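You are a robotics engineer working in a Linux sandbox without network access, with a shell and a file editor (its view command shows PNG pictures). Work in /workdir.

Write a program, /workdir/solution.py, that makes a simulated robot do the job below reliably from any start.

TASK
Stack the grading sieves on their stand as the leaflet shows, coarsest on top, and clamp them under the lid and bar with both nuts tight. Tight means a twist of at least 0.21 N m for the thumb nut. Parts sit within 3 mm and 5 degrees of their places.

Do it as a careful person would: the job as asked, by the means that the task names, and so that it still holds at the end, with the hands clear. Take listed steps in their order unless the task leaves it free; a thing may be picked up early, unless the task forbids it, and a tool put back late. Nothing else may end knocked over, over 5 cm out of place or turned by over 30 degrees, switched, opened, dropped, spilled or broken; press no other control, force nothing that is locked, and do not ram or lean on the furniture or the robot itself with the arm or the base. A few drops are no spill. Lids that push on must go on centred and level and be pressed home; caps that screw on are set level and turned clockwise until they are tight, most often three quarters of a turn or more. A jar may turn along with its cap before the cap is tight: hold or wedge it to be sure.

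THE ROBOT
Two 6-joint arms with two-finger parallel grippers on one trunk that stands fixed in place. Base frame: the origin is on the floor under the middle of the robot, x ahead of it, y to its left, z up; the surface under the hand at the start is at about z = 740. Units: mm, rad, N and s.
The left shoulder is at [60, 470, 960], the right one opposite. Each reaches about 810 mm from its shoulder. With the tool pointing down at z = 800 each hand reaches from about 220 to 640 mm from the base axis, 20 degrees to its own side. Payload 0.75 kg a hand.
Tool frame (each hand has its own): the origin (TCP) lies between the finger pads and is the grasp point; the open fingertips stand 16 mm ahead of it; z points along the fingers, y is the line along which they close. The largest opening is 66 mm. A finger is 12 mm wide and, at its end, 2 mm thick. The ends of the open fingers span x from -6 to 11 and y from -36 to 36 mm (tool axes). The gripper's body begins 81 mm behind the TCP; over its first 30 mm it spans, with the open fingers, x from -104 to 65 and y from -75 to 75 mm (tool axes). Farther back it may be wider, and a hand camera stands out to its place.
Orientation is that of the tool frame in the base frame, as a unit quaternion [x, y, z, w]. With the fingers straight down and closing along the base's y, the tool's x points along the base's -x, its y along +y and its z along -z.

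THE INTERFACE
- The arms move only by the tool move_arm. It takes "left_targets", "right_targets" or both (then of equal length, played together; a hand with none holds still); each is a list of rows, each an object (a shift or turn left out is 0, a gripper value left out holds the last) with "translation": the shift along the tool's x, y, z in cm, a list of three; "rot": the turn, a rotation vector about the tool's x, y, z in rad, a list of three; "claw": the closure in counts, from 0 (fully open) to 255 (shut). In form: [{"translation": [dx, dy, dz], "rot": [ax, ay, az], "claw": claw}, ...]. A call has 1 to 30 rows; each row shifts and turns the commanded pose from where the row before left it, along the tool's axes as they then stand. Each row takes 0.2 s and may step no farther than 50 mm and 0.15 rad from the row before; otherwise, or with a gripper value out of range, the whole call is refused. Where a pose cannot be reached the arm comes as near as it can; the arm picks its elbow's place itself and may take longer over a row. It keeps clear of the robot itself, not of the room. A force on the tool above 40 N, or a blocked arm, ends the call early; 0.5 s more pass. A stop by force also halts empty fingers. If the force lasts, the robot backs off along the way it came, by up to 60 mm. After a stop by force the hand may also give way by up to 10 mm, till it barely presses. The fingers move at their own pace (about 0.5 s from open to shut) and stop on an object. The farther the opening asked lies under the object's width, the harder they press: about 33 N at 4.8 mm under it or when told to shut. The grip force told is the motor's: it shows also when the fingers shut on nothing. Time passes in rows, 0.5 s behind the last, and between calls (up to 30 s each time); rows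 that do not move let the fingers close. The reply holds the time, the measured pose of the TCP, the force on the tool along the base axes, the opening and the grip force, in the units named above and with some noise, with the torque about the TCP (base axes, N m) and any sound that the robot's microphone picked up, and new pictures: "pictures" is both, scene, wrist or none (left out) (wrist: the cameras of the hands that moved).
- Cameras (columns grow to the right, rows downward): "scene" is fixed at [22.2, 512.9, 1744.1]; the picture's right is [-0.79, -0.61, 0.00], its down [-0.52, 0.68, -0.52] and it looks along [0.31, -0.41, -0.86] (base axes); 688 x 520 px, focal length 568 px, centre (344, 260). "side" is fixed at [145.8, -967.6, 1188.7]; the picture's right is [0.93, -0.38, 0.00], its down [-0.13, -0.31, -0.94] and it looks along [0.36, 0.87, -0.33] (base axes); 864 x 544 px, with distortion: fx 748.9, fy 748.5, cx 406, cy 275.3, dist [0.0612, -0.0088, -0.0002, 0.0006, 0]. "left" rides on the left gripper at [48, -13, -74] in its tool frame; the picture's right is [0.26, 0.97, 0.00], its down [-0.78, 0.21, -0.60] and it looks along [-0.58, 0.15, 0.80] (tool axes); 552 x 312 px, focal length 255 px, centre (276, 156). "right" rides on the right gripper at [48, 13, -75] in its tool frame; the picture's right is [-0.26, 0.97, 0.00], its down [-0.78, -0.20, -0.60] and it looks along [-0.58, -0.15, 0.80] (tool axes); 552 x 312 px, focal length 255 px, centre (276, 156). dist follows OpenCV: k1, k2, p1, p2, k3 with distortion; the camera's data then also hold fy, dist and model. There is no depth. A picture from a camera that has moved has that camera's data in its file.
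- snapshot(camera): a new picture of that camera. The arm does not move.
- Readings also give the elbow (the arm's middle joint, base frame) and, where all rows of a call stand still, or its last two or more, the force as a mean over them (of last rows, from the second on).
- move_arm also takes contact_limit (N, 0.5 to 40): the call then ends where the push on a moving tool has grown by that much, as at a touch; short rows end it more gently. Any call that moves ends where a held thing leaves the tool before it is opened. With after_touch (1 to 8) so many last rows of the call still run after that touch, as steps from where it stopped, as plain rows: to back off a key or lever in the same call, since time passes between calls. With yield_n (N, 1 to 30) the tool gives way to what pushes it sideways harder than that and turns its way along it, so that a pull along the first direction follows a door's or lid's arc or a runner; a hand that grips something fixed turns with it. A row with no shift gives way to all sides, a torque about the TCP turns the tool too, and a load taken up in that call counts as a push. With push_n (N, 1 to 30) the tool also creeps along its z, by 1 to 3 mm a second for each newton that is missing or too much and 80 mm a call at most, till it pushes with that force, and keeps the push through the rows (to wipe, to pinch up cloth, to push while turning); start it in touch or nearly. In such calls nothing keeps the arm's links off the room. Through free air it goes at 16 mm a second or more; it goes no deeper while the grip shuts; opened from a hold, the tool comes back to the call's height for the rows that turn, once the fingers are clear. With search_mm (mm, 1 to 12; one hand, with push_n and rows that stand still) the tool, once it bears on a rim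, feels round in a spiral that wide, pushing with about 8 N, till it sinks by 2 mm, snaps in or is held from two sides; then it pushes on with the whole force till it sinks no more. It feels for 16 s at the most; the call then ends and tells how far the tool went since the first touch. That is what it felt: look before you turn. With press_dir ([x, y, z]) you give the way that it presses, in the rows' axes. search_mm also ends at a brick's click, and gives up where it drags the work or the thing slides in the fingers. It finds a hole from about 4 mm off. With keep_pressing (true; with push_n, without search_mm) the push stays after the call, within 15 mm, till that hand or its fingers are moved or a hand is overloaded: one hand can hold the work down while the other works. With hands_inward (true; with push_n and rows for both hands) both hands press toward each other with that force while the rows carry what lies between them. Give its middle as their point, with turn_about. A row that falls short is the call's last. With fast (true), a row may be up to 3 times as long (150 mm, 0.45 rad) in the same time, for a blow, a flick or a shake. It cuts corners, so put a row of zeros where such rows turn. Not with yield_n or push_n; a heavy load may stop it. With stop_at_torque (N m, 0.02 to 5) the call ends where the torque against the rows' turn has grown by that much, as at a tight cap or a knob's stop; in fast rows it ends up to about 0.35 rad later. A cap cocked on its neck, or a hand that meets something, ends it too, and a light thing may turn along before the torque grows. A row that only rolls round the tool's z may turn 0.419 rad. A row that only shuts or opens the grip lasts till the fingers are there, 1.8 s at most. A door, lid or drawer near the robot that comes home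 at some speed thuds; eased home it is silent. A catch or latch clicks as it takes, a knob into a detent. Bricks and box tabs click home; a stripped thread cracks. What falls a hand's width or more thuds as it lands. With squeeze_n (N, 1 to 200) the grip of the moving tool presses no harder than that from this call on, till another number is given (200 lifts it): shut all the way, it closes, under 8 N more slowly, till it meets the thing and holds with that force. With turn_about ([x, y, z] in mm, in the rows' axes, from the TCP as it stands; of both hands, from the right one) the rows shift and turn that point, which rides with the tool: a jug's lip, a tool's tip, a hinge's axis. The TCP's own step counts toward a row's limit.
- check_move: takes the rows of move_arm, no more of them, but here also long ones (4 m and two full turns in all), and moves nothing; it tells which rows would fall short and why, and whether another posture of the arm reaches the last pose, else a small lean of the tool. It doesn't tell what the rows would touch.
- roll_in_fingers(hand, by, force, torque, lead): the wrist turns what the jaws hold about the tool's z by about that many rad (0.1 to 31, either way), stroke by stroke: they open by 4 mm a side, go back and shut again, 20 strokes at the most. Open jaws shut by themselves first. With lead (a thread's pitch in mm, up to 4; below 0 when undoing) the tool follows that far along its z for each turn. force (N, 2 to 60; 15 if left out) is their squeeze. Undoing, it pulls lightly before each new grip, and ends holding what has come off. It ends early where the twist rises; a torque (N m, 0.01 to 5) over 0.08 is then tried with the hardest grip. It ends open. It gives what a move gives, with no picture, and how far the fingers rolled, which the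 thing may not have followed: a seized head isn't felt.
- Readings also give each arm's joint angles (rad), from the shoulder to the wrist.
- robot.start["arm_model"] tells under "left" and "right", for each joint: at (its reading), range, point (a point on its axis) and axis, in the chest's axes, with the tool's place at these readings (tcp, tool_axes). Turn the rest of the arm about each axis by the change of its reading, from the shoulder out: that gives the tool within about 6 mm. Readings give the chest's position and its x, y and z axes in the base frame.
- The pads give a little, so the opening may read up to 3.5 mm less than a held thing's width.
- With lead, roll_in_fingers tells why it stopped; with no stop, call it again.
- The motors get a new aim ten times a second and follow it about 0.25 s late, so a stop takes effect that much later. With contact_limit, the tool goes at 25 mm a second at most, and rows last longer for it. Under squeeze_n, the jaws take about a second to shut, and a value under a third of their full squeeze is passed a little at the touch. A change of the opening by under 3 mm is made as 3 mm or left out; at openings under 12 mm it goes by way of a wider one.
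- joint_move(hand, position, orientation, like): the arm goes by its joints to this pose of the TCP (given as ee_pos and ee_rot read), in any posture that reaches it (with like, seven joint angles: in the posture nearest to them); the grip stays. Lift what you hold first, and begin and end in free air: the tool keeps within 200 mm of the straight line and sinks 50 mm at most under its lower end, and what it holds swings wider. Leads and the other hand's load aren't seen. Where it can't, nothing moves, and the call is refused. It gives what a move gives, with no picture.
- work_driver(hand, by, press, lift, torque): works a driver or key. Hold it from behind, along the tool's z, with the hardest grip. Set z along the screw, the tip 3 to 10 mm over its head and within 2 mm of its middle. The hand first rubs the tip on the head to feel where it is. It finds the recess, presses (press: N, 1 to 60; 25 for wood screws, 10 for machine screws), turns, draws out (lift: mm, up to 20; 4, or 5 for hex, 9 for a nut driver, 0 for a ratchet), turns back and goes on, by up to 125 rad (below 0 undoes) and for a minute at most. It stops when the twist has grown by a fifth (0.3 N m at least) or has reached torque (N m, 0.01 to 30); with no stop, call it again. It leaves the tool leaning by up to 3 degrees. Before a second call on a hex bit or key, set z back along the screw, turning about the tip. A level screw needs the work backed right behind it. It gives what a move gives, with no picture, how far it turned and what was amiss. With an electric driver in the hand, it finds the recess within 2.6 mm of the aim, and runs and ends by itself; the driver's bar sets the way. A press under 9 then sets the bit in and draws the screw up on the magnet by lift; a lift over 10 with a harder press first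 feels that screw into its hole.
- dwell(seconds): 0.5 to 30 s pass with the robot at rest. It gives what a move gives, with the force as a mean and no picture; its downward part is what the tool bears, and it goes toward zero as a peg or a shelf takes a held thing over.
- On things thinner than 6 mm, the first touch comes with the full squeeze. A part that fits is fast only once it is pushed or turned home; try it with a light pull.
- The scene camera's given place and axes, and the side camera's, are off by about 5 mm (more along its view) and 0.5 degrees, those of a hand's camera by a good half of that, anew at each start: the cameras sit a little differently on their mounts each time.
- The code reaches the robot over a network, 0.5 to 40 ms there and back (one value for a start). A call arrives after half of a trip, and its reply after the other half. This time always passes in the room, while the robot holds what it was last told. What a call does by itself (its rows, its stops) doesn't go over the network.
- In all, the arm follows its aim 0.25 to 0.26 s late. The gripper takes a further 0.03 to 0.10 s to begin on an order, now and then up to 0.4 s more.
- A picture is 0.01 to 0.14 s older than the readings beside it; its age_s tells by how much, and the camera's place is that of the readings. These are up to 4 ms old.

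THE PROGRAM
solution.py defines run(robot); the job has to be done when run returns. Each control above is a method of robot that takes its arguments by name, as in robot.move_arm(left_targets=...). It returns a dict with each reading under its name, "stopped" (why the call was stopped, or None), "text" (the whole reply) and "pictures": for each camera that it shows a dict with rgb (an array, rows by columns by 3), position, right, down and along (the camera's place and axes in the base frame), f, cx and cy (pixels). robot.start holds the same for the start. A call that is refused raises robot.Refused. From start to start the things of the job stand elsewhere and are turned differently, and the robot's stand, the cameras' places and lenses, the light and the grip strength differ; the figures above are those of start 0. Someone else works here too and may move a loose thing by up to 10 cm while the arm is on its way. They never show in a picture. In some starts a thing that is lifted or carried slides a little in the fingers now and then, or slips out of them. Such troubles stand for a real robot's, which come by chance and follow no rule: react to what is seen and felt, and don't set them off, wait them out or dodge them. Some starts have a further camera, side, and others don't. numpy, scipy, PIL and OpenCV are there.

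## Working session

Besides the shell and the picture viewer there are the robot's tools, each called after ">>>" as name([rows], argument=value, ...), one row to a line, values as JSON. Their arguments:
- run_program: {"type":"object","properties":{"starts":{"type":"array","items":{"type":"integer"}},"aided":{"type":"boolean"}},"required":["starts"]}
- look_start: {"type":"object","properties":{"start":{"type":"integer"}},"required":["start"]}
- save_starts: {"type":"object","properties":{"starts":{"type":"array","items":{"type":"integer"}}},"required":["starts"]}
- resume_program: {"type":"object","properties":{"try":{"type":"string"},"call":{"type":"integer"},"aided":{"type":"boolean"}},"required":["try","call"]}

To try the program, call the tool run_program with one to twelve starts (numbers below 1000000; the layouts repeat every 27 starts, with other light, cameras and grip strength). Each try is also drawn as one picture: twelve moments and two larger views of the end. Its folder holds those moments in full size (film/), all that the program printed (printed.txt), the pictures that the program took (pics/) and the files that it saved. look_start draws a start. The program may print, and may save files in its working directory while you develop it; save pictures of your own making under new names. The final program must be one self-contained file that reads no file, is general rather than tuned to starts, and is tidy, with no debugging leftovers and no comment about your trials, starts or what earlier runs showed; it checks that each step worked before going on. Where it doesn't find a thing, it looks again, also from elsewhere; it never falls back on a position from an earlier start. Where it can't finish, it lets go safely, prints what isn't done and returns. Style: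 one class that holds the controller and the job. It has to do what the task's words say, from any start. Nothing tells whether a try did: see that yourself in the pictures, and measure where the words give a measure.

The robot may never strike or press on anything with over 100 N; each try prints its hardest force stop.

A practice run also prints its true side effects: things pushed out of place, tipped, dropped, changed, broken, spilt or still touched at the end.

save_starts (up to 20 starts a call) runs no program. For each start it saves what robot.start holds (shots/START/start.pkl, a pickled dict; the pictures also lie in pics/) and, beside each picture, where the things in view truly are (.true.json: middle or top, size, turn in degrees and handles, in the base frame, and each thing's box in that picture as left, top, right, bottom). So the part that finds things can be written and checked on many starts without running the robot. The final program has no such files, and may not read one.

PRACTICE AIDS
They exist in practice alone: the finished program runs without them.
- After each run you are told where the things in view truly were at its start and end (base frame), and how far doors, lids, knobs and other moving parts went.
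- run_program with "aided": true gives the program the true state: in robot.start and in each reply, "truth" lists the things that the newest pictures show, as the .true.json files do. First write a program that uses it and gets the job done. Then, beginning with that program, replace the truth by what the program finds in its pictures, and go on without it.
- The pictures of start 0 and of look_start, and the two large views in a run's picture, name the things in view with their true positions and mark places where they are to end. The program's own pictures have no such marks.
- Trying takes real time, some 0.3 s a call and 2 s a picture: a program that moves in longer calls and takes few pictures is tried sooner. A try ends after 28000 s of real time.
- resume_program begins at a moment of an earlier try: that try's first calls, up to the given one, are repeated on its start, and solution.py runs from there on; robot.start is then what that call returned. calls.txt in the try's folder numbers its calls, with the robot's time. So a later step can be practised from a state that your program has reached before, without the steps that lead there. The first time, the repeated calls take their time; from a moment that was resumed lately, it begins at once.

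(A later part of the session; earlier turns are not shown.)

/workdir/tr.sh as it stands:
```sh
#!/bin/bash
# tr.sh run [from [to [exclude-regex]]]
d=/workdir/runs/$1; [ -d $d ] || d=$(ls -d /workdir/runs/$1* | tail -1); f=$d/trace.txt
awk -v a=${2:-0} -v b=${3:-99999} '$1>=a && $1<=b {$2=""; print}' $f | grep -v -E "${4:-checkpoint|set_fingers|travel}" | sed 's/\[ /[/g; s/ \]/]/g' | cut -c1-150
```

>>> run_program(starts=[126,113,39,41,64,130,131,132,133,134,135,136], aided=true)

```text
start 126: the program ran to its end; ended at 1277 s after 748 calls; force stops 0; side effects: none; picture: runs/030_start126/film.png
truly, at the start (base frame, mm): sieve stand middle [544.0, 173.0, 854.0], turned 3.0 degrees; catch pan middle [370.0, 66.0, 754.0], turned -101.0 degrees; grading sieve middle [469.0, 564.0, 762.0], turned -88.0 degrees; grading sieve middle [453.0, -295.0, 762.0], turned 26.0 degrees; grading sieve middle [618.0, 666.0, 761.0], turned -148.0 degrees; grading sieve middle [603.0, -60.0, 762.0], turned 71.0 degrees; grading sieve middle [380.0, 425.0, 762.0], turned 59.0 degrees; grading sieve middle [608.0, 432.0, 762.0], turned -88.0 degrees; sieve lid middle [602.0, -272.0, 760.0], turned -63.0 degrees; clamp bar middle [362.0, -153.0, 760.0], turned -91.0 degrees; thumb nut middle [366.0, 262.0, 748.0], turned 88.0 degrees; thumb nut middle [389.0, 202.0, 748.0], turned -10.0 degrees; parts board middle [497.0, -154.0, 747.0], turned -91.0 degrees; parts board middle [506.0, 497.0, 744.0], turned -88.0 degrees
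truly, at the end (base frame, mm): sieve stand middle [430.0, 228.0, 854.0], turned -24.0 degrees; catch pan middle [431.0, 229.0, 774.0], turned 18.0 degrees; grading sieve middle [431.0, 229.0, 796.0], turned -125.0 degrees; grading sieve middle [431.0, 229.0, 818.0], turned -70.0 degrees; grading sieve middle [432.0, 230.0, 840.0], turned -106.0 degrees; grading sieve middle [432.0, 230.0, 862.0], turned -174.0 degrees; grading sieve middle [431.0, 229.0, 884.0], turned -1.0 degrees; grading sieve middle [431.0, 229.0, 906.0], turned -110.0 degrees; sieve lid middle [432.0, 229.0, 927.0], turned 4.0 degrees; clamp bar middle [430.0, 230.0, 946.0], turned -24.0 degrees; thumb nut middle [496.0, 199.0, 959.0], turned -88.0 degrees; thumb nut middle [364.0, 257.0, 959.0], turned -140.0 degrees; parts board middle [506.0, 497.0, 744.0], turned -88.0 degrees; parts board middle [497.0, -154.0, 747.0], turned -91.0 degrees
Setback: the pan was not at its place
The sieves are stacked and clamped.
real 2273 s cpu 117 s

start 113: the program ran to its end; ended at 1321 s after 794 calls; force stops 0; side effects: none; picture: runs/030_start113/film.png
truly, at the start (base frame, mm): sieve stand middle [551.0, 49.0, 854.0], turned 1.0 degrees; catch pan middle [461.0, -161.0, 762.0], turned -47.0 degrees; grading sieve middle [500.0, 442.0, 762.0], turned -164.0 degrees; grading sieve middle [479.0, -358.0, 762.0], turned -86.0 degrees; grading sieve middle [694.0, 419.0, 761.0], turned -41.0 degrees; grading sieve middle [604.0, -213.0, 762.0], turned -86.0 degrees; grading sieve middle [569.0, 229.0, 762.0], turned 140.0 degrees; grading sieve middle [362.0, 72.0, 754.0], turned -38.0 degrees; sieve lid middle [650.0, -394.0, 760.0], turned 49.0 degrees; clamp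 bar middle [375.0, -297.0, 760.0], turned -86.0 degrees; thumb nut middle [327.0, 203.0, 748.0], turned -146.0 degrees; thumb nut middle [341.0, 423.0, 749.0], turned -170.0 degrees; parts board middle [509.0, -288.0, 747.0], turned -86.0 degrees
truly, at the end (base frame, mm): sieve stand middle [390.0, 1.0, 854.0], turned 84.0 degrees; catch pan middle [391.0, 1.0, 774.0], turned 50.0 degrees; grading sieve middle [391.0, 1.0, 796.0], turned 92.0 degrees; grading sieve middle [391.0, 2.0, 818.0], turned -5.0 degrees; grading sieve middle [390.0, 2.0, 840.0], turned -53.0 degrees; grading sieve middle [390.0, 3.0, 862.0], turned -108.0 degrees; grading sieve middle [390.0, 2.0, 884.0], turned 169.0 degrees; grading sieve middle [390.0, 2.0, 906.0], turned -50.0 degrees; sieve lid middle [391.0, 1.0, 927.0], turned 132.0 degrees; clamp bar middle [390.0, 0.0, 946.0], turned -96.0 degrees; thumb nut middle [383.0, -70.0, 959.0], turned 151.0 degrees; thumb nut middle [398.0, 73.0, 959.0], turned 20.0 degrees; parts board middle [516.0, 318.0, 744.0], turned -90.0 degrees; parts board middle [509.0, -288.0, 747.0], turned -86.0 degrees
The sieves are stacked and clamped.
real 2448 s cpu 113 s

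start 39: the program ran to its end; ended at 1501 s after 881 calls; force stops 0; side effects: none; picture: runs/030_start39/film.png
truly, at the start (base frame, mm): sieve stand middle [523.0, 103.0, 854.0], turned -17.0 degrees; catch pan middle [326.0, 25.0, 754.0], turned 46.0 degrees; grading sieve middle [420.0, 496.0, 762.0], turned 84.0 degrees; grading sieve middle [422.0, -297.0, 762.0], turned -91.0 degrees; grading sieve middle [599.0, 506.0, 762.0], turned -41.0 degrees; grading sieve middle [495.0, -105.0, 762.0], turned 115.0 degrees; grading sieve middle [399.0, 314.0, 762.0], turned 103.0 degrees; grading sieve middle [566.0, 300.0, 762.0], turned -90.0 degrees; sieve lid middle [645.0, -324.0, 758.0], turned -125.0 degrees; clamp bar middle [324.0, -228.0, 760.0], turned -91.0 degrees; thumb nut middle [291.0, 432.0, 751.0], turned 179.0 degrees; thumb nut middle [347.0, 136.0, 748.0], turned 53.0 degrees; parts board middle [459.0, -230.0, 747.0], turned -91.0 degrees; parts board middle [466.0, 368.0, 744.0], turned -90.0 degrees; leaflet middle [750.0, 77.0, 873.0], turned -91.0 degrees
truly, at the end (base frame, mm): sieve stand middle [366.0, 62.0, 854.0], turned 34.0 degrees; catch pan middle [366.0, 62.0, 774.0], turned 64.0 degrees; grading sieve middle [365.0, 62.0, 796.0], turned -72.0 degrees; grading sieve middle [365.0, 62.0, 818.0], turned -179.0 degrees; grading sieve middle [365.0, 62.0, 840.0], turned 162.0 degrees; grading sieve middle [366.0, 63.0, 862.0], turned -127.0 degrees; grading sieve middle [366.0, 63.0, 884.0], turned -35.0 degrees; grading sieve middle [366.0, 63.0, 906.0], turned 124.0 degrees; sieve lid middle [367.0, 64.0, 927.0], turned 90.0 degrees; clamp bar middle [367.0, 63.0, 946.0], turned 34.0 degrees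; thumb nut middle [425.0, 103.0, 959.0], turned 91.0 degrees; thumb nut middle [306.0, 22.0, 959.0], turned -127.0 degrees; parts board middle [466.0, 368.0, 744.0], turned -90.0 degrees; parts board middle [459.0, -230.0, 747.0], turned -91.0 degrees
Setback: the second nut lies otherwise than it seemed
The sieves are stacked and clamped.
real 2574 s cpu 138 s

start 41: the program ran to its end; ended at 1228 s after 724 calls; force stops 0; side effects: none; picture: runs/030_start41/film.png
truly, at the start (base frame, mm): sieve stand middle [583.0, 140.0, 854.0], turned -99.0 degrees; catch pan middle [460.0, -71.0, 762.0], turned -89.0 degrees; grading sieve middle [397.0, 578.0, 762.0], turned -126.0 degrees; grading sieve middle [524.0, -269.0, 762.0], turned 78.0 degrees; grading sieve middle [672.0, 594.0, 762.0], turned -141.0 degrees; grading sieve middle [595.0, -69.0, 762.0], turned -89.0 degrees; grading sieve middle [471.0, 356.0, 762.0], turned 144.0 degrees; grading sieve middle [616.0, 393.0, 762.0], turned -89.0 degrees; sieve lid middle [676.0, -220.0, 759.0], turned 56.0 degrees; clamp bar middle [361.0, -140.0, 760.0], turned -89.0 degrees; thumb nut middle [448.0, 159.0, 748.0], turned 109.0 degrees; thumb nut middle [352.0, 195.0, 748.0], turned 133.0 degrees; parts board middle [496.0, -138.0, 747.0], turned -89.0 degrees
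truly, at the end (base frame, mm): sieve stand middle [424.0, 179.0, 854.0], turned -172.0 degrees; catch pan middle [424.0, 178.0, 774.0], turned -138.0 degrees; grading sieve middle [424.0, 179.0, 796.0], turned -127.0 degrees; grading sieve middle [424.0, 179.0, 818.0], turned -53.0 degrees; grading sieve middle [424.0, 179.0, 840.0], turned -73.0 degrees; grading sieve middle [425.0, 179.0, 862.0], turned 11.0 degrees; grading sieve middle [424.0, 180.0, 884.0], turned 8.0 degrees; grading sieve middle [424.0, 180.0, 906.0], turned -89.0 degrees; sieve lid middle [425.0, 180.0, 927.0], turned 51.0 degrees; clamp bar middle [423.0, 180.0, 946.0], turned 8.0 degrees; thumb nut middle [352.0, 169.0, 959.0], turned -95.0 degrees; thumb nut middle [495.0, 189.0, 959.0], turned 24.0 degrees; parts board middle [515.0, 460.0, 744.0], turned -89.0 degrees; parts board middle [496.0, -138.0, 747.0], turned -89.0 degrees
Setback: the lid was not at its place
The sieves are stacked and clamped.
real 2197 s cpu 112 s

start 64: the program ran to its end; ended at 753 s after 419 calls; force stops 0; side effects: sieve purple on the floor; picture: runs/030_start64/film.png
truly, at the start (base frame, mm): sieve stand middle [484.0, 23.0, 854.0], turned -133.0 degrees; catch pan middle [411.0, -215.0, 762.0], turned -90.0 degrees; grading sieve middle [310.0, 469.0, 762.0], turned -99.0 degrees; grading sieve middle [404.0, -431.0, 762.0], turned -99.0 degrees; grading sieve middle [507.0, 487.0, 762.0], turned 136.0 degrees; grading sieve middle [546.0, -215.0, 762.0], turned -90.0 degrees; grading sieve middle [429.0, 262.0, 762.0], turned -90.0 degrees; grading sieve middle [589.0, 315.0, 762.0], turned 92.0 degrees; sieve lid middle [589.0, -413.0, 760.0], turned -150.0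 degrees; clamp bar middle [311.0, -282.0, 760.0], turned -90.0 degrees; thumb nut middle [298.0, 39.0, 748.0], turned -60.0 degrees; thumb nut middle [288.0, 254.0, 751.0], turned -67.0 degrees; parts board middle [446.0, -283.0, 747.0], turned -90.0 degrees; parts board middle [464.0, 330.0, 744.0], turned -90.0 degrees; leaflet middle [746.0, 18.0, 873.0], turned -90.0 degrees
truly, at the end (base frame, mm): sieve stand middle [361.0, 37.0, 854.0], turned -125.0 degrees; catch pan middle [362.0, 37.0, 774.0], turned -36.0 degrees; grading sieve middle [300.0, 448.0, 14.0], turned 121.0 degrees; grading sieve middle [404.0, -431.0, 762.0], turned -99.0 degrees; grading sieve middle [507.0, 487.0, 762.0], turned 136.0 degrees; grading sieve middle [546.0, -215.0, 762.0], turned -90.0 degrees; grading sieve middle [429.0, 262.0, 762.0], turned -90.0 degrees; grading sieve middle [589.0, 315.0, 762.0], turned 92.0 degrees; sieve lid middle [589.0, -413.0, 760.0], turned -150.0 degrees; clamp bar middle [311.0, -282.0, 760.0], turned -90.0 degrees; thumb nut middle [446.0, -303.0, 756.0], turned -46.0 degrees; thumb nut middle [288.0, 254.0, 751.0], turned -67.0 degrees; parts board middle [464.0, 330.0, 744.0], turned -90.0 degrees; parts board middle [446.0, -283.0, 747.0], turned -90.0 degrees
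Setback: the purple slipped out of the fingers
Setback: the purple is nowhere to be seen
Setback: the purple is nowhere to be seen
Setback: the purple is nowhere to be seen
Setback: the purple is nowhere to be seen
Setback: the purple is nowhere to be seen
Not done: the purple is not in place; the blue is not in place; the green is not in place; the yellow is not in place; the orange is not in place; the red is not in place; the lid is not in place; the bar is not in place; the first nut is not in place; the second nut is not in place; the first nut is not tight; the second nut is not tight
real 1054 s cpu 75 s

start 130: the program ran to its end; ended at 1124 s after 651 calls; force stops 0; side effects: none; picture: runs/030_start130/film.png
truly, at the start (base frame, mm): sieve stand middle [537.0, 14.0, 854.0], turned -106.0 degrees; catch pan middle [355.0, -64.0, 754.0], turned 179.0 degrees; grading sieve middle [393.0, 494.0, 762.0], turned 82.0 degrees; grading sieve middle [441.0, -413.0, 762.0], turned 45.0 degrees; grading sieve middle [582.0, 456.0, 762.0], turned -134.0 degrees; grading sieve middle [536.0, -241.0, 762.0], turned 159.0 degrees; grading sieve middle [405.0, 270.0, 762.0], turned -90.0 degrees; grading sieve middle [548.0, 277.0, 762.0], turned -81.0 degrees; sieve lid middle [582.0, -467.0, 759.0], turned 80.0 degrees; clamp bar middle [313.0, -308.0, 760.0], turned -89.0 degrees; thumb nut middle [314.0, 252.0, 756.0], turned -91.0 degrees; thumb nut middle [390.0, 26.0, 748.0], turned 59.0 degrees; parts board middle [448.0, -305.0, 747.0], turned -89.0 degrees; parts board middle [440.0, 338.0, 744.0], turned -90.0 degrees
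truly, at the end (base frame, mm): sieve stand middle [370.0, 35.0, 854.0], turned -121.0 degrees; catch pan middle [371.0, 34.0, 774.0], turned -145.0 degrees; grading sieve middle [371.0, 34.0, 796.0], turned -46.0 degrees; grading sieve middle [371.0, 34.0, 818.0], turned 70.0 degrees; grading sieve middle [372.0, 34.0, 840.0], turned 92.0 degrees; grading sieve middle [372.0, 35.0, 862.0], turned -143.0 degrees; grading sieve middle [372.0, 35.0, 884.0], turned 136.0 degrees; grading sieve middle [372.0, 35.0, 906.0], turned 136.0 degrees; sieve lid middle [371.0, 35.0, 927.0], turned 140.0 degrees; clamp bar middle [371.0, 35.0, 946.0], turned -121.0 degrees; thumb nut middle [407.0, 97.0, 959.0], turned 150.0 degrees; thumb nut middle [334.0, -27.0, 959.0], turned 45.0 degrees; parts board middle [440.0, 338.0, 744.0], turned -90.0 degrees; parts board middle [448.0, -305.0, 747.0], turned -89.0 degrees
The sieves are stacked and clamped.
real 2172 s cpu 93 s

start 131: the program ran to its end; ended at 1148 s after 677 calls; force stops 0; side effects: none; picture: runs/030_start131/film.png
truly, at the start (base frame, mm): sieve stand middle [519.0, 12.0, 854.0], turned -85.0 degrees; catch pan middle [522.0, -195.0, 762.0], turned 31.0 degrees; grading sieve middle [374.0, 364.0, 762.0], turned -98.0 degrees; grading sieve middle [430.0, -377.0, 762.0], turned -87.0 degrees; grading sieve middle [639.0, 449.0, 761.0], turned 8.0 degrees; grading sieve middle [342.0, 1.0, 754.0], turned 125.0 degrees; grading sieve middle [368.0, 156.0, 759.0], turned -172.0 degrees; grading sieve middle [560.0, 267.0, 762.0], turned -90.0 degrees; sieve lid middle [598.0, -404.0, 760.0], turned -152.0 degrees; clamp bar middle [326.0, -315.0, 760.0], turned -87.0 degrees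; thumb nut middle [323.0, 272.0, 756.0], turned -29.0 degrees; thumb nut middle [519.0, 162.0, 748.0], turned -170.0 degrees; parts board middle [461.0, -308.0, 747.0], turned -87.0 degrees; parts board middle [460.0, 335.0, 744.0], turned -90.0 degrees; leaflet middle [746.0, 18.0, 873.0], turned -90.0 degrees
truly, at the end (base frame, mm): sieve stand middle [392.0, 18.0, 854.0], turned -104.0 degrees; catch pan middle [392.0, 18.0, 774.0], turned 113.0 degrees; grading sieve middle [392.0, 17.0, 796.0], turned -95.0 degrees; grading sieve middle [392.0, 18.0, 818.0], turned 2.0 degrees; grading sieve middle [393.0, 18.0, 840.0], turned -18.0 degrees; grading sieve middle [393.0, 17.0, 862.0], turned 175.0 degrees; grading sieve middle [393.0, 17.0, 884.0], turned 41.0 degrees; grading sieve middle [392.0, 17.0, 906.0], turned -113.0 degrees; sieve lid middle [393.0, 17.0, 927.0], turned -77.0 degrees; clamp bar middle [391.0, 17.0, 946.0], turned -104.0 degrees; thumb nut middle [410.0, 87.0, 959.0], turned -74.0 degrees; thumb nut middle [374.0, -52.0, 959.0], turned 135.0 degrees; parts board middle [460.0, 335.0, 744.0], turned -90.0 degrees; parts board middle [461.0, -308.0, 747.0], turned -87.0 degrees
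The sieves are stacked and clamped.
real 2155 s cpu 108 s

start 132: the program ran to its end; ended at 1269 s after 778 calls; force stops 0; side effects: none; picture: runs/030_start132/film.png
truly, at the start (base frame, mm): sieve stand middle [533.0, 202.0, 854.0], turned -87.0 degrees; catch pan middle [414.0, -59.0, 762.0], turned -86.0 degrees; grading sieve middle [424.0, 611.0, 762.0], turned -92.0 degrees; grading sieve middle [422.0, -195.0, 762.0], turned -86.0 degrees; grading sieve middle [559.0, 605.0, 762.0], turned -92.0 degrees; grading sieve middle [548.0, -51.0, 762.0], turned -86.0 degrees; grading sieve middle [346.0, 208.0, 754.0], turned -161.0 degrees; grading sieve middle [554.0, 470.0, 762.0], turned -92.0 degrees; sieve lid middle [611.0, -207.0, 760.0], turned -159.0 degrees; clamp bar middle [318.0, -133.0, 760.0], turned -86.0 degrees; thumb nut middle [466.0, 410.0, 756.0], turned -172.0 degrees; thumb nut middle [476.0, 345.0, 748.0], turned 115.0 degrees; parts board middle [453.0, -125.0, 747.0], turned -86.0 degrees; parts board middle [456.0, 542.0, 744.0], turned -92.0 degrees; leaflet middle [754.0, 200.0, 873.0], turned -92.0 degrees
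truly, at the end (base frame, mm): sieve stand middle [486.0, 211.0, 854.0], turned -117.0 degrees; catch pan middle [486.0, 211.0, 774.0], turned -86.0 degrees; grading sieve middle [486.0, 210.0, 796.0], turned 139.0 degrees; grading sieve middle [487.0, 210.0, 818.0], turned -19.0 degrees; grading sieve middle [486.0, 210.0, 840.0], turned 115.0 degrees; grading sieve middle [486.0, 210.0, 862.0], turned -106.0 degrees; grading sieve middle [485.0, 211.0, 884.0], turned -132.0 degrees; grading sieve middle [485.0, 211.0, 906.0], turned 138.0 degrees; sieve lid middle [485.0, 210.0, 927.0], turned 129.0 degrees; clamp bar middle [487.0, 210.0, 946.0], turned 63.0 degrees; thumb nut middle [454.0, 147.0, 959.0], turned 36.0 degrees; thumb nut middle [519.0, 275.0, 959.0], turned -25.0 degrees; parts board middle [456.0, 542.0, 744.0], turned -92.0 degrees; parts board middle [453.0, -125.0, 747.0], turned -86.0 degrees
Setback: the pan slipped out of the fingers
The sieves are stacked and clamped.
real 2305 s cpu 115 s

start 133: the program ran to its end; ended at 1142 s after 674 calls; force stops 0; side effects: none; picture: runs/030_start133/film.png
truly, at the start (base frame, mm): sieve stand middle [540.0, 53.0, 854.0], turned -154.0 degrees; catch pan middle [459.0, -174.0, 762.0], turned -103.0 degrees; grading sieve middle [453.0, 517.0, 762.0], turned -110.0 degrees; grading sieve middle [472.0, -371.0, 762.0], turned 80.0 degrees; grading sieve middle [696.0, 456.0, 761.0], turned -93.0 degrees; grading sieve middle [607.0, -196.0, 762.0], turned -89.0 degrees; grading sieve middle [480.0, 267.0, 762.0], turned 128.0 degrees; grading sieve middle [616.0, 300.0, 762.0], turned -90.0 degrees; sieve lid middle [624.0, -412.0, 760.0], turned 82.0 degrees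; clamp bar middle [373.0, -268.0, 760.0], turned -89.0 degrees; thumb nut middle [314.0, 362.0, 748.0], turned -147.0 degrees; thumb nut middle [379.0, 89.0, 748.0], turned 43.0 degrees; parts board middle [508.0, -266.0, 747.0], turned -89.0 degrees; parts board middle [516.0, 368.0, 744.0], turned -90.0 degrees
truly, at the end (base frame, mm): sieve stand middle [393.0, 5.0, 854.0], turned 93.0 degrees; catch pan middle [393.0, 6.0, 774.0], turned -5.0 degrees; grading sieve middle [394.0, 6.0, 796.0], turned 149.0 degrees; grading sieve middle [394.0, 5.0, 818.0], turned -180.0 degrees; grading sieve middle [395.0, 5.0, 840.0], turned -102.0 degrees; grading sieve middle [395.0, 5.0, 862.0], turned -108.0 degrees; grading sieve middle [395.0, 5.0, 884.0], turned 33.0 degrees; grading sieve middle [394.0, 6.0, 906.0], turned -98.0 degrees; sieve lid middle [394.0, 6.0, 927.0], turned 174.0 degrees; clamp bar middle [392.0, 5.0, 946.0], turned -87.0 degrees; thumb nut middle [389.0, 77.0, 959.0], turned 138.0 degrees; thumb nut middle [397.0, -66.0, 959.0], turned 92.0 degrees; parts board middle [516.0, 368.0, 744.0], turned -90.0 degrees; parts board middle [508.0, -266.0, 747.0], turned -89.0 degrees
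Setback: the fingers missed the orange
Setback: the orange was not at its place
The sieves are stacked and clamped.
real 2133 s cpu 86 s

start 134: the program ran to its end; ended at 1059 s after 614 calls; force stops 0; side effects: none; picture: runs/030_start134/film.png
truly, at the start (base frame, mm): sieve stand middle [522.0, 9.0, 854.0], turned -89.0 degrees; catch pan middle [422.0, -176.0, 762.0], turned -32.0 degrees; grading sieve middle [424.0, 400.0, 762.0], turned -93.0 degrees; grading sieve middle [452.0, -374.0, 762.0], turned -118.0 degrees; grading sieve middle [581.0, 405.0, 762.0], turned -39.0 degrees; grading sieve middle [559.0, -224.0, 762.0], turned -92.0 degrees; grading sieve middle [308.0, 272.0, 762.0], turned 42.0 degrees; grading sieve middle [527.0, 213.0, 762.0], turned -163.0 degrees; sieve lid middle [608.0, -370.0, 760.0], turned -136.0 degrees; clamp bar middle [322.0, -285.0, 760.0], turned -92.0 degrees; thumb nut middle [324.0, 80.0, 748.0], turned -125.0 degrees; thumb nut middle [322.0, 477.0, 756.0], turned 157.0 degrees; parts board middle [457.0, -289.0, 747.0], turned -92.0 degrees
truly, at the end (base frame, mm): sieve stand middle [390.0, -13.0, 854.0], turned -84.0 degrees; catch pan middle [390.0, -14.0, 774.0], turned -47.0 degrees; grading sieve middle [391.0, -14.0, 796.0], turned 171.0 degrees; grading sieve middle [390.0, -13.0, 818.0], turned -45.0 degrees; grading sieve middle [391.0, -13.0, 840.0], turned -134.0 degrees; grading sieve middle [391.0, -12.0, 862.0], turned -17.0 degrees; grading sieve middle [391.0, -12.0, 884.0], turned -53.0 degrees; grading sieve middle [391.0, -12.0, 906.0], turned -151.0 degrees; sieve lid middle [392.0, -12.0, 927.0], turned -41.0 degrees; clamp bar middle [391.0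, -13.0, 946.0], turned -84.0 degrees; thumb nut middle [398.0, -85.0, 959.0], turned -76.0 degrees; thumb nut middle [382.0, 58.0, 959.0], turned 119.0 degrees; parts board middle [456.0, 330.0, 744.0], turned -93.0 degrees; parts board middle [457.0, -289.0, 747.0], turned -92.0 degrees
The sieves are stacked and clamped.
real 2011 s cpu 84 s

start 135: the program ran to its end; ended at 1307 s after 794 calls; force stops 0; side effects: none; picture: runs/030_start135/film.png
truly, at the start (base frame, mm): sieve stand middle [564.0, 32.0, 854.0], turned -87.0 degrees; catch pan middle [457.0, -235.0, 762.0], turned -88.0 degrees; grading sieve middle [368.0, 417.0, 762.0], turned -130.0 degrees; grading sieve middle [461.0, -371.0, 762.0], turned -88.0 degrees; grading sieve middle [648.0, 412.0, 762.0], turned 162.0 degrees; grading sieve middle [403.0, -69.0, 754.0], turned -35.0 degrees; grading sieve middle [468.0, 258.0, 762.0], turned -89.0 degrees; grading sieve middle [603.0, 260.0, 762.0], turned -89.0 degrees; sieve lid middle [646.0, -412.0, 760.0], turned 40.0 degrees; clamp bar middle [359.0, -306.0, 760.0], turned -88.0 degrees; thumb nut middle [443.0, 108.0, 748.0], turned -97.0 degrees; thumb nut middle [428.0, 38.0, 748.0], turned -37.0 degrees; parts board middle [494.0, -302.0, 747.0], turned -88.0 degrees; parts board middle [502.0, 326.0, 744.0], turned -89.0 degrees
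truly, at the end (base frame, mm): sieve stand middle [379.0, 0.0, 854.0], turned -90.0 degrees; catch pan middle [379.0, 0.0, 774.0], turned 15.0 degrees; grading sieve middle [379.0, 0.0, 796.0], turned 129.0 degrees; grading sieve middle [379.0, 0.0, 818.0], turned 16.0 degrees; grading sieve middle [380.0, 0.0, 840.0], turned 169.0 degrees; grading sieve middle [380.0, 0.0, 862.0], turned 15.0 degrees; grading sieve middle [380.0, 1.0, 884.0], turned 169.0 degrees; grading sieve middle [379.0, 0.0, 906.0], turned -97.0 degrees; sieve lid middle [379.0, 0.0, 927.0], turned 132.0 degrees; clamp bar middle [378.0, -1.0, 946.0], turned -91.0 degrees; thumb nut middle [379.0, 72.0, 959.0], turned 145.0 degrees; thumb nut middle [378.0, -72.0, 959.0], turned -131.0 degrees; parts board middle [494.0, -302.0, 747.0], turned -88.0 degrees; parts board middle [502.0, 326.0, 744.0], turned -89.0 degrees
The sieves are stacked and clamped.
real 2369 s cpu 107 s

start 136: the program ran to its end; ended at 1137 s after 672 calls; force stops 0; side effects: none; picture: runs/030_start136/film.png
truly, at the start (base frame, mm): sieve stand middle [552.0, 24.0, 854.0], turned -80.0 degrees; catch pan middle [555.0, -211.0, 762.0], turned -106.0 degrees; grading sieve middle [327.0, 103.0, 754.0], turned -52.0 degrees; grading sieve middle [430.0, -345.0, 762.0], turned -91.0 degrees; grading sieve middle [581.0, 439.0, 762.0], turned -104.0 degrees; grading sieve middle [401.0, -32.0, 754.0], turned -92.0 degrees; grading sieve middle [411.0, 401.0, 762.0], turned 141.0 degrees; grading sieve middle [557.0, 282.0, 762.0], turned -86.0 degrees; sieve lid middle [581.0, -396.0, 760.0], turned 75.0 degrees; clamp bar middle [331.0, -275.0, 760.0], turned -91.0 degrees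; thumb nut middle [414.0, 269.0, 756.0], turned -165.0 degrees; thumb nut middle [293.0, -26.0, 748.0], turned 66.0 degrees; parts board middle [466.0, -277.0, 747.0], turned -91.0 degrees
truly, at the end (base frame, mm): sieve stand middle [372.0, 41.0, 854.0], turned -130.0 degrees; catch pan middle [372.0, 41.0, 774.0], turned -72.0 degrees; grading sieve middle [372.0, 41.0, 796.0], turned 173.0 degrees; grading sieve middle [372.0, 40.0, 818.0], turned -22.0 degrees; grading sieve middle [371.0, 40.0, 840.0], turned 126.0 degrees; grading sieve middle [371.0, 41.0, 862.0], turned -154.0 degrees; grading sieve middle [372.0, 41.0, 884.0], turned 1.0 degrees; grading sieve middle [372.0, 41.0, 906.0], turned 120.0 degrees; sieve lid middle [372.0, 41.0, 927.0], turned 126.0 degrees; clamp bar middle [372.0, 40.0, 946.0], turned -130.0 degrees; thumb nut middle [418.0, 96.0, 959.0], turned 111.0 degrees; thumb nut middle [326.0, -15.0, 959.0], turned 93.0 degrees; parts board middle [452.0, 342.0, 744.0], turned -86.0 degrees; parts board middle [466.0, -277.0, 747.0], turned -91.0 degrees
The sieves are stacked and clamped.
real 2157 s cpu 102 s
```

```bash
cd /workdir; export OMP_NUM_THREADS=1; grep -n '!!\|STOPPED\|SOUND' runs/030_start64/trace.txt | head -20; n=$(grep 'mount purple' runs/030_start64/trace.txt | head -1 | awk '{print $1}'); ./tr.sh 030_start64 $n $((n+70)) 'checkpoint' | head -70
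```

```text
142: 180  332.1     STOPPED stopped in row 8 (left hand): the held thing left the tool; the commanded pose is now the measured one
143: 180  332.1     SOUND heard: thud
144: 180  334.7     !! travel RuntimeError('the purple slipped out of the fingers')
181: 234  427.8   !! find RuntimeError('the purple is nowhere to be seen')
210: 280  509.0   !! find RuntimeError('the purple is nowhere to be seen')
239: 326  590.1   !! find RuntimeError('the purple is nowhere to be seen')
268: 372  670.6   !! find RuntimeError('the purple is nowhere to be seen')
297: 418  751.5   !! find RuntimeError('the purple is nowhere to be seen')
160  mount purple
160  see_support purple plan(left lean 0 strain 0.0)
161  travel right [301.9 -404.6 1037.9] miss [-0.5 -0.7 2.1]
162  set_fingers left 66 -> 65.90
164  travel left [274.3 114.3 848.3] miss [1.3 -1.4 -1.1]
167  sight pan [367.6 39.8 759.7] d[2.6 1.7 1.4] t0.2 y55.2 m0.77 s0.51 err[5.5 2.7 0.2] T0/-36.0
167  take purple plan(left lean 0 strain 0.0)
168  set_fingers left 30.00 -> 30.00
169  travel left [312.9 422.1 857.1] miss [0.9 -0.6 1.7]
170  sight purple [313.5 470.2 749.6] d[-2.3 0.8 1.6] t0.2 y-0.0 m0.63 s0.40 err[3.5 1.1 2.1] T0/-99.0
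170  sight purple [313.6 470.4 749.3] d[-2.5 0.9 0.4] t0.9 y0.0 m0.65 s0.41 err[3.6 1.2 1.8] T0/-99.0
172  sight purple [313.7 470.1 748.6] d[0.3 -0. 0.6] t0.3 y-0.0 m0.63 s0.41 err[3.7 1. 1.1] T0/-99.0
172  sight purple [313.9 470.4 748.4] d[0.4 0.2 -1.2] t1.1 y-0.0 m0.66 s0.42 err[3.8 1.1 0.9] T0/-99.0
172  grasp purple plan(left lean 0 strain 0.0) 45
173  settle True 1 miss [0.4 -0.8 -1.1] [0.1 -0.3 -0.2] F [1. -0.6 4.7]
175  settle True 1 miss [0. -0. 0.4] [-0.2 0. 0.1] F [1.9 -1.5 3.7]
177  set_fingers left 0 -> 1.10
179  sight purple [307.4 470.5 786.4] d[-6.2 0.1 -7.] t0.8 y0.0 m0.63 s0.22 err[4.2 1.4 0.9] T1/-90.0
179  held [5.6 47.5 35.9] [0.2 -0.9 -0.2] w 0.9
179  bring purple
180  STOPPED stopped in row 8 (left hand): the held thing left the tool; the commanded pose is now the measured one
180  SOUND heard: thud
180  !! travel RuntimeError('the purple slipped out of the fingers')
180  recover
181  set_fingers left 25.00 -> 25.10
183  settle True 0 miss [0.3 -0.3 0.5] [-0.2 0. -0.3] F [0.3 -0.3 -5.9]
183  find purple
184  set_fingers left 66 -> 65.70
185  travel left [288.5 481.6 1030.] miss [1.1 2. 0.]
186  locate purple [244.2 480.9 876.2] -> False
187  travel left [288.9 483.6 1029.7] miss [0.7 0. 0.3]
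188  locate purple [244.2 480.9 876.2] -> False
189  travel left [289.5 484.2 1030.] miss [0.1 -0.6 -0.]
190  locate purple [244.2 480.9 876.2] -> False
191  travel left [301.1 405.5 1041.8] miss [0.3 -0.2 -1.8]
193  travel left [470.4 384.2 1040.6] miss [0.5 -1.5 -0.6]
195  travel left [323.3 322.8 1032.1] miss [-3.5 -2.8 -2.1]
197  travel left [248.3 201.9 1029.5] miss [0.9 -2.2 0.5]
199  travel left [333.6 77.5 1027.] miss [1.7 -0.7 3.]
201  travel left [400.2 130.8 1038.1] miss [-0.7 -0.2 1.9]
203  travel left [484. 173.7 1029.6] miss [1.9 -1.9 0.4]
205  travel left [523.7 347.4 1029.8] miss [-0. -1.6 0.2]
207  travel left [555.1 400.9 1027.7] miss [0.1 -0.5 2.3]
209  travel left [385.6 411.7 1030.1] miss [-0.7 1. -0.1]
210  locate purple -> False
211  travel left [301.2 405.5 1039.3] miss [0.3 -0.2 0.7]
213  travel right [301.5 -405.5 1039.8] miss [-0. 0.2 0.2]
215  travel right [472.9 -383.7 1038.5] miss [-2. 1. 1.5]
217  travel right [320.7 -322.2 1032.9] miss [-0.9 2.2 -2.9]
219  travel right [249.1 -201.1 1029.6] miss [0.1 1.4 0.4]
221  travel right [333.4 -77. 1027.9] miss [2. 0.2 2.1]
223  travel right [400.1 -129.9 1039.3] miss [-0.7 -0.6 0.7]
225  travel right [487.3 -171.1 1028.8] miss [-1.3 -0.6 1.2]
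227  travel right [523.6 -347.2 1029.1] miss [0. 1.4 0.9]
229  travel right [556. -398.9 1029.8] miss [-0.8 -1.6 0.2]
```

View /workdir/runs/030_start64/film.png

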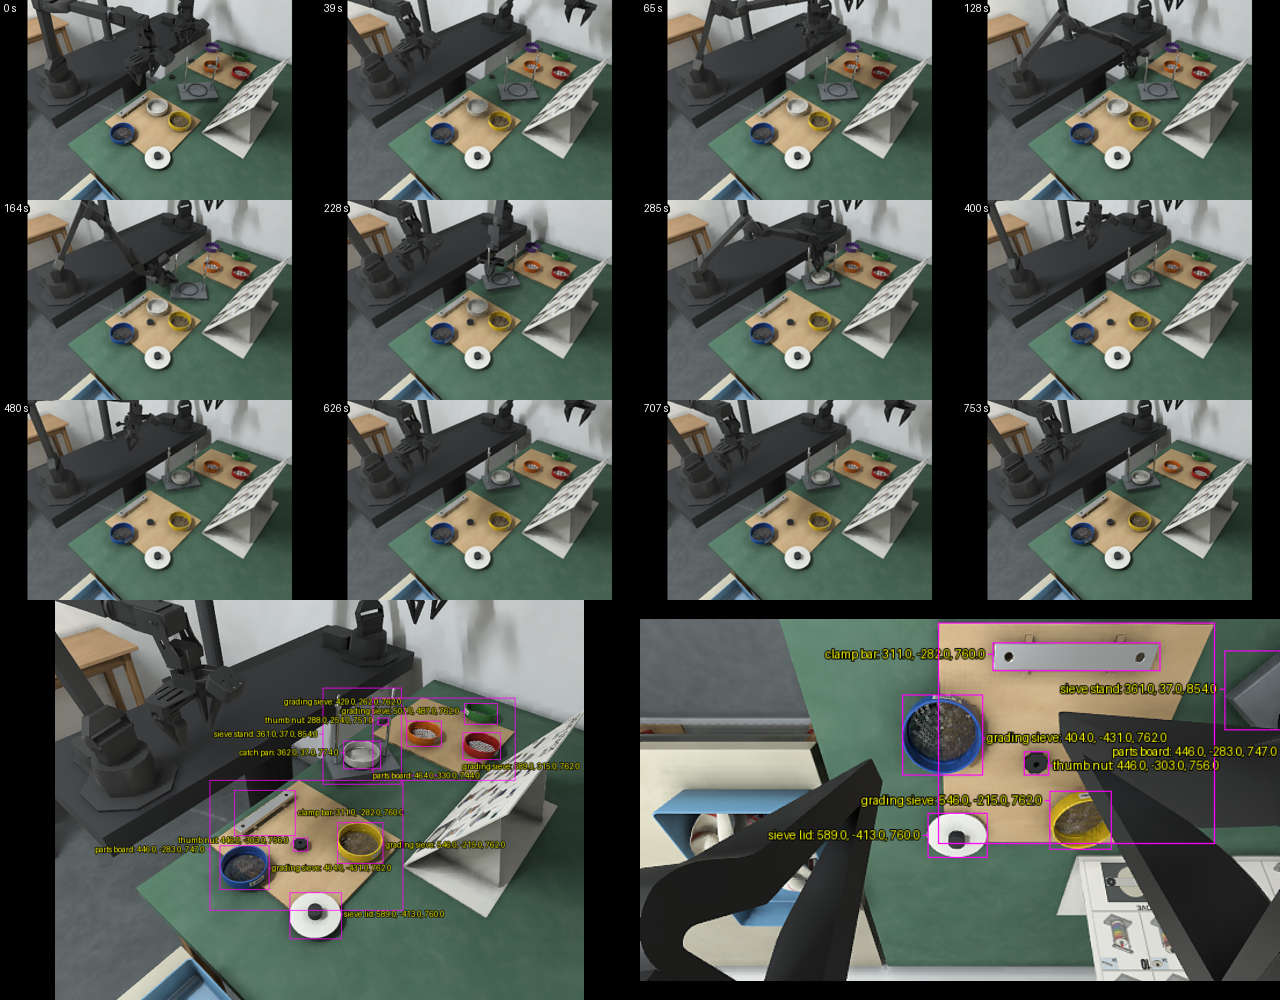

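```bash
cd /workdir; cat src/e_plan.py
```

```text
    # ----- the room -----

    def map_room(self, views):
        """Work out the table top, the boards on it, and the height of what stands there besides the parts."""
        (table, board), seen = self.plan_view(views, (TABLE + BOARD) / 2, [['table'], ['board']])
        cells = np.dstack([GRID_X, GRID_Y])
        bare = table + board > 0.5
        tops = patches(table > 0.6, 60000)
        if not tops:
            raise RuntimeError('the table is not in view')
        inside = -prism_gap(cells, bounds(np.any(tops, 0)))[..., 0]
        boards = [bounds(patch) for patch in patches((board > 0.5) & (inside > 0), 15000)]
        on_board = -prism_gap(cells, boards).min(-1, initial=999)
        known = prism_gap(cells, [footprint(part) for part in self.things()]).min(-1) < 25
        strange = ndimage.binary_opening((seen > 0) & ~bare & ~known & (inside > 10), iterations=6)
        # The leaflet rises from its front edge; so may anything else that hides the table.
        depth = np.zeros(GRID_X.shape)
        for row in range(1, len(depth)):
            depth[row] = (depth[row - 1] + CELL) * strange[row]
        front = GRID_X[inside > 0].min()
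        self.room = SimpleNamespace(
            inside=inside, on_board=on_board, taken=strange | (seen == 0),
            bare=np.minimum(np.minimum(inside + OVERHANG, -on_board), ndimage.distance_transform_edt(~strange) * CELL),
            height=ndimage.maximum_filter(np.where(strange, TABLE + np.minimum(1.7 * depth + 10, 270), 0), 11),
            walls=np.where(GRID_X > front + 150, inside, inside[int((front + 150 - GRID_X[0, 0]) / CELL)]))
        bar = self.layers[-1]
        if bar.place is not None:
            self.room.taken |= prism_gap(cells, footprint(bar))[..., 0] < 10

    def surface(self, place, radius=0.0):
        if self.room is None:
            return (TABLE + BOARD) / 2
        return BOARD if at_cells(self.room.on_board, place) > -radius else TABLE

    def things(self):
        """All that rests at a known place."""
        return [part for part in [self.stand] + self.parts
                if part.place is not None and not (self.held and self.held.part is part)]

    def posts(self, stand=None):
        stand = stand or self.stand
        return [stand.place + side * POST * stand.axes[:, 0] for side in (1, -1)]

    def on_stand(self, place):
        return self.stand.place is not None and prism_gap(place, footprint(self.stand))[0] < 0

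    def obstacles(self, but=()):
        prisms = [footprint(part) for part in self.things() if not any(part is other for other in but)]
        if self.stand.place is not None:
            prisms += [prism(post, TABLE + top, radius) for post in self.posts() for top, radius in ((COLLAR, 7), (STUD, 4))]
        return prisms

    def gaps(self, arm, joints, prisms, width, carried=None):
        """For each row of joint angles, the gap between the arm, with what it carries, and each obstacle."""
        balls = hand_balls(arm, width)
        if carried:
            load = part_balls(carried.part)
            balls = np.vstack([balls, np.column_stack([carried.place + load[:, :3] @ carried.axes.T, load[:, 3]])])
        tcp, tool, pivots, _ = links(arm, np.atleast_2d(joints))
        points = tcp[:, None] + balls[:, :3] @ tool.transpose(0, 2, 1)
        forearm = pivots[3][:, None] + np.linspace(0.2, 1, 5)[:, None] * (pivots[2] - pivots[3])[:, None]
        points, radii = np.hstack([points, forearm]), np.r_[balls[:, 3], [35] * 5]
        prisms = np.array(prisms + [prism((0, 0), CART[2], 0, CART)])
        beside, above = prism_gap(points, prisms), points[..., 2:] - prisms[:, 2]
        gaps = np.hypot(np.maximum(beside, 0), np.maximum(above, 0)) + np.minimum(np.maximum(beside, above), 0)
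        ground = points[..., 2] - BOARD
        ground[:, :4] += 25
        gaps = [gaps, ground]
        if self.room:
            gaps += [points[..., 2] - at_cells(self.room.height, points), at_cells(self.room.walls, points) - 10]
        return (np.dstack(gaps) - radii[:, None]).min(1)

    # ----- planning -----

    @staticmethod
    def lifted(arm, joints, height, back=0):
        """The same tool axes at least this high, drawn in toward the shoulder by back, or as near to that as suits the arm."""
        place, axes = forward(arm, joints)
        inward = unit((arm.shoulder - place) * [1, 1, 0])
        place = place + max(height - place[2], 0) * UP
        options = (inverse(arm, place + (back + more) * inward, axes) for more in np.r_[0:161:20, -20:-241:-20])
        return next((option for option in options if option is not None and option[1] > -0.45 and option[2] > 0.5), joints)

    def travel(self, arm, goal):
        """Go to these joint angles by the shortest of a few ways that keeps well clear of everything."""
        if goal is None:
            raise RuntimeError(f'the {arm.name} arm cannot reach that far')
        self.resume(arm)
        unseen = prism((0, 0), TABLE + STUD if self.stand.place is None else BOARD + RIM, 2000)
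        start, prisms = self.joints(arm), self.obstacles() + [unseen]
        carried = self.held if self.held and self.held.arm is arm else None
        ways = [[goal]]
        for height in (850, 910, 1030, 1070):
            for back in (0, 90, 180):
                first, last = ([self.lifted(arm, end, height, b) for b in (0, back)] for end in (start, goal))
                ways += [first + last[::-1] + [goal], [first[1], last[1], goal]]
        rated = []
        for way in ways:
            joints = np.vstack([np.linspace(a, b, int(abs(b - a).max() / 0.05) + 2) for a, b in zip([start] + way, way)])
            gaps = self.gaps(arm, joints, prisms, self.opening(arm), carried)
            run = np.c_[np.r_[0, np.linalg.norm(np.diff(forward(arm, joints)[0], axis=0), axis=1).cumsum()]]
            wanted = np.minimum(np.minimum(gaps[0] + 0.2 * run, gaps[-1] + 0.2 * (run[-1] - run)), 32)
            blocked = (gaps < np.minimum(gaps[0], gaps[-1]).clip(None, 0) - 3).any()
            rated.append((blocked, run[-1, 0] + 60 * (wanted - gaps).max(), way))
        blocked, _, way = min(rated, key=lambda rating: rating[:2])
        if blocked:
            raise RuntimeError(f'the {arm.name} arm has no clear way')
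        if not self.move(arm, way, 28.0 if carried else 42.0):
            raise RuntimeError(f'the {arm.name} arm met something on its way')

    def go(self, arm, place, axes):
        self.travel(arm, inverse(arm, place, axes))

    def strain(self, arm, place, axes, prisms, width, least_pitch=0.2):
        """How awkward a tool pose is for the arm; infinite where it cannot be taken safely."""
        joints = inverse(arm, place, axes)
        if joints is None or (abs(joints - MIDWAY) > SWING - 0.07).any():
            return np.inf
        if joints[2] < 0.55 or abs(joints[3]) > 1.3 or joints[4] < least_pitch:
            return np.inf
        gap = self.gaps(arm, joints, prisms, width).min()
        stretch, straight = max(0.0, 0.9 - joints[2]), max(0.0, 0.45 - abs(joints[4]))
        twist = max(0.0, abs(joints[5]) - 2.0) + max(0.0, abs(joints[3]) - 0.8)
        return np.inf if gap < 3 else 15 * stretch ** 2 + 6 * straight + 2 * twist + max(0.0, 20 - gap) / 8

    @staticmethod
    def pad(arm, part):
        """The point of a part that lies between the pads: a sieve's wall, the bar beside the lid's knob."""
        return np.array({'lid': (0, 0, KNOB_TOP - 5.5), 'bar': (-16, 0, 9.5), 'nut': (0, 0, 11.5)}.get(
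            part.kind, (0, arm.sign * 47.6, RIM - 7)))

    def grip_pose(self, arm, part, place, axes, lean):
        """The tool's pose when it holds a part that has this pose."""
        tool = axes @ pointing(0, lean)
        return place + axes @ self.pad(arm, part) - 8 * tool[:, 2], tool

    def scrape(self, part, place, axes, tcp, tool):
        """By how much the fingertips come too near the table or a board in gripping a part at this pose."""
        half, lowest = OPENING[part.kind] / 2 + 2, (place + hull(part) @ axes.T)[:, 2].min()
        tips = tcp + np.array([(x, y, 16) for x in (-6, 6) for y in (-half, -half / 2, half / 2, half)]) @ tool.T
        floor = min((self.surface(place, margin) for margin in (-12, 12)), key=lambda height: abs(height - lowest))
        ground = np.where(at_cells(self.room.on_board, tips) > -5, BOARD, TABLE) + min(lowest - floor, 4)
        return max((ground + 3.5 - tips[:, 2]).max(), 0)

    def way_out(self, arm, place):
        """The level way clear of the stand for a hand at this place: between the posts, if it is below their tips."""
        inward, across = unit((arm.shoulder - place) * [1, 1, 0]), self.stand.axes[:, 1]
        if place[2] > TABLE + STUD + 25:
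            return inward
        return across * np.sign(across @ (place - self.stand.place) + 20 * np.sign(across @ inward))

    def best_grip(self, arm, part, place, axes, lean, foreseen=()):
        """The least strain of holding a part at this pose and on the way there, with the part's axes for it."""
        stacked = self.on_stand(place)
        prisms = self.obstacles(but=[part] + [other for other in self.layers if other.seated and stacked]) + list(foreseen)
        spacing = 180 if part.kind == 'bar' or part.kind == 'lid' and stacked else 15
        rated = []
        for spun in axes @ turn(2, np.arange(0, 360, spacing) * DEG):
            tcp, tool = self.grip_pose(arm, part, place, spun, lean)
            over = tcp + (DEPTH[part.kind] + 30 if stacked else 50) * UP
            before = over + 85 * self.way_out(arm, over) if stacked else tcp - 80 * tool[:, 2]
            scrape = self.scrape(part, place, spun, tcp, tool)
            strain, tcp = 1.5 * max(scrape - 3, 0) if scrape < 9 else np.inf, tcp + scrape * UP
            for point, weight in ((tcp, 1), (over, 0.7), (before, 0.3)):
                if np.isfinite(strain):
                    strain += weight * self.strain(arm, point, tool, prisms, OPENING[part.kind])
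            rated.append((strain, spun))
        return min(rated, key=lambda rating: rating[0])

    def plan(self, part, place, axes, arms, steepest=np.inf):
        """The easiest way for one arm to take a part and set it at this pose without a new grip, or None."""
        plans = []
        for arm in arms:
            for lean in leans_for(part.axes)[abs(LEANS) < steepest]:
                taking, taken = self.best_grip(arm, part, part.place, part.axes, lean)
                if np.isfinite(taking):
                    setting, spun = self.best_grip(arm, part, place, axes, lean)
                    strain = taking + 1.5 * setting + lean_cost(lean)
                    plans.append(SimpleNamespace(arm=arm, lean=lean, taken=taken, axes=spun, strain=strain))
        return min((plan for plan in plans if np.isfinite(plan.strain)), key=lambda plan: plan.strain, default=None)
```

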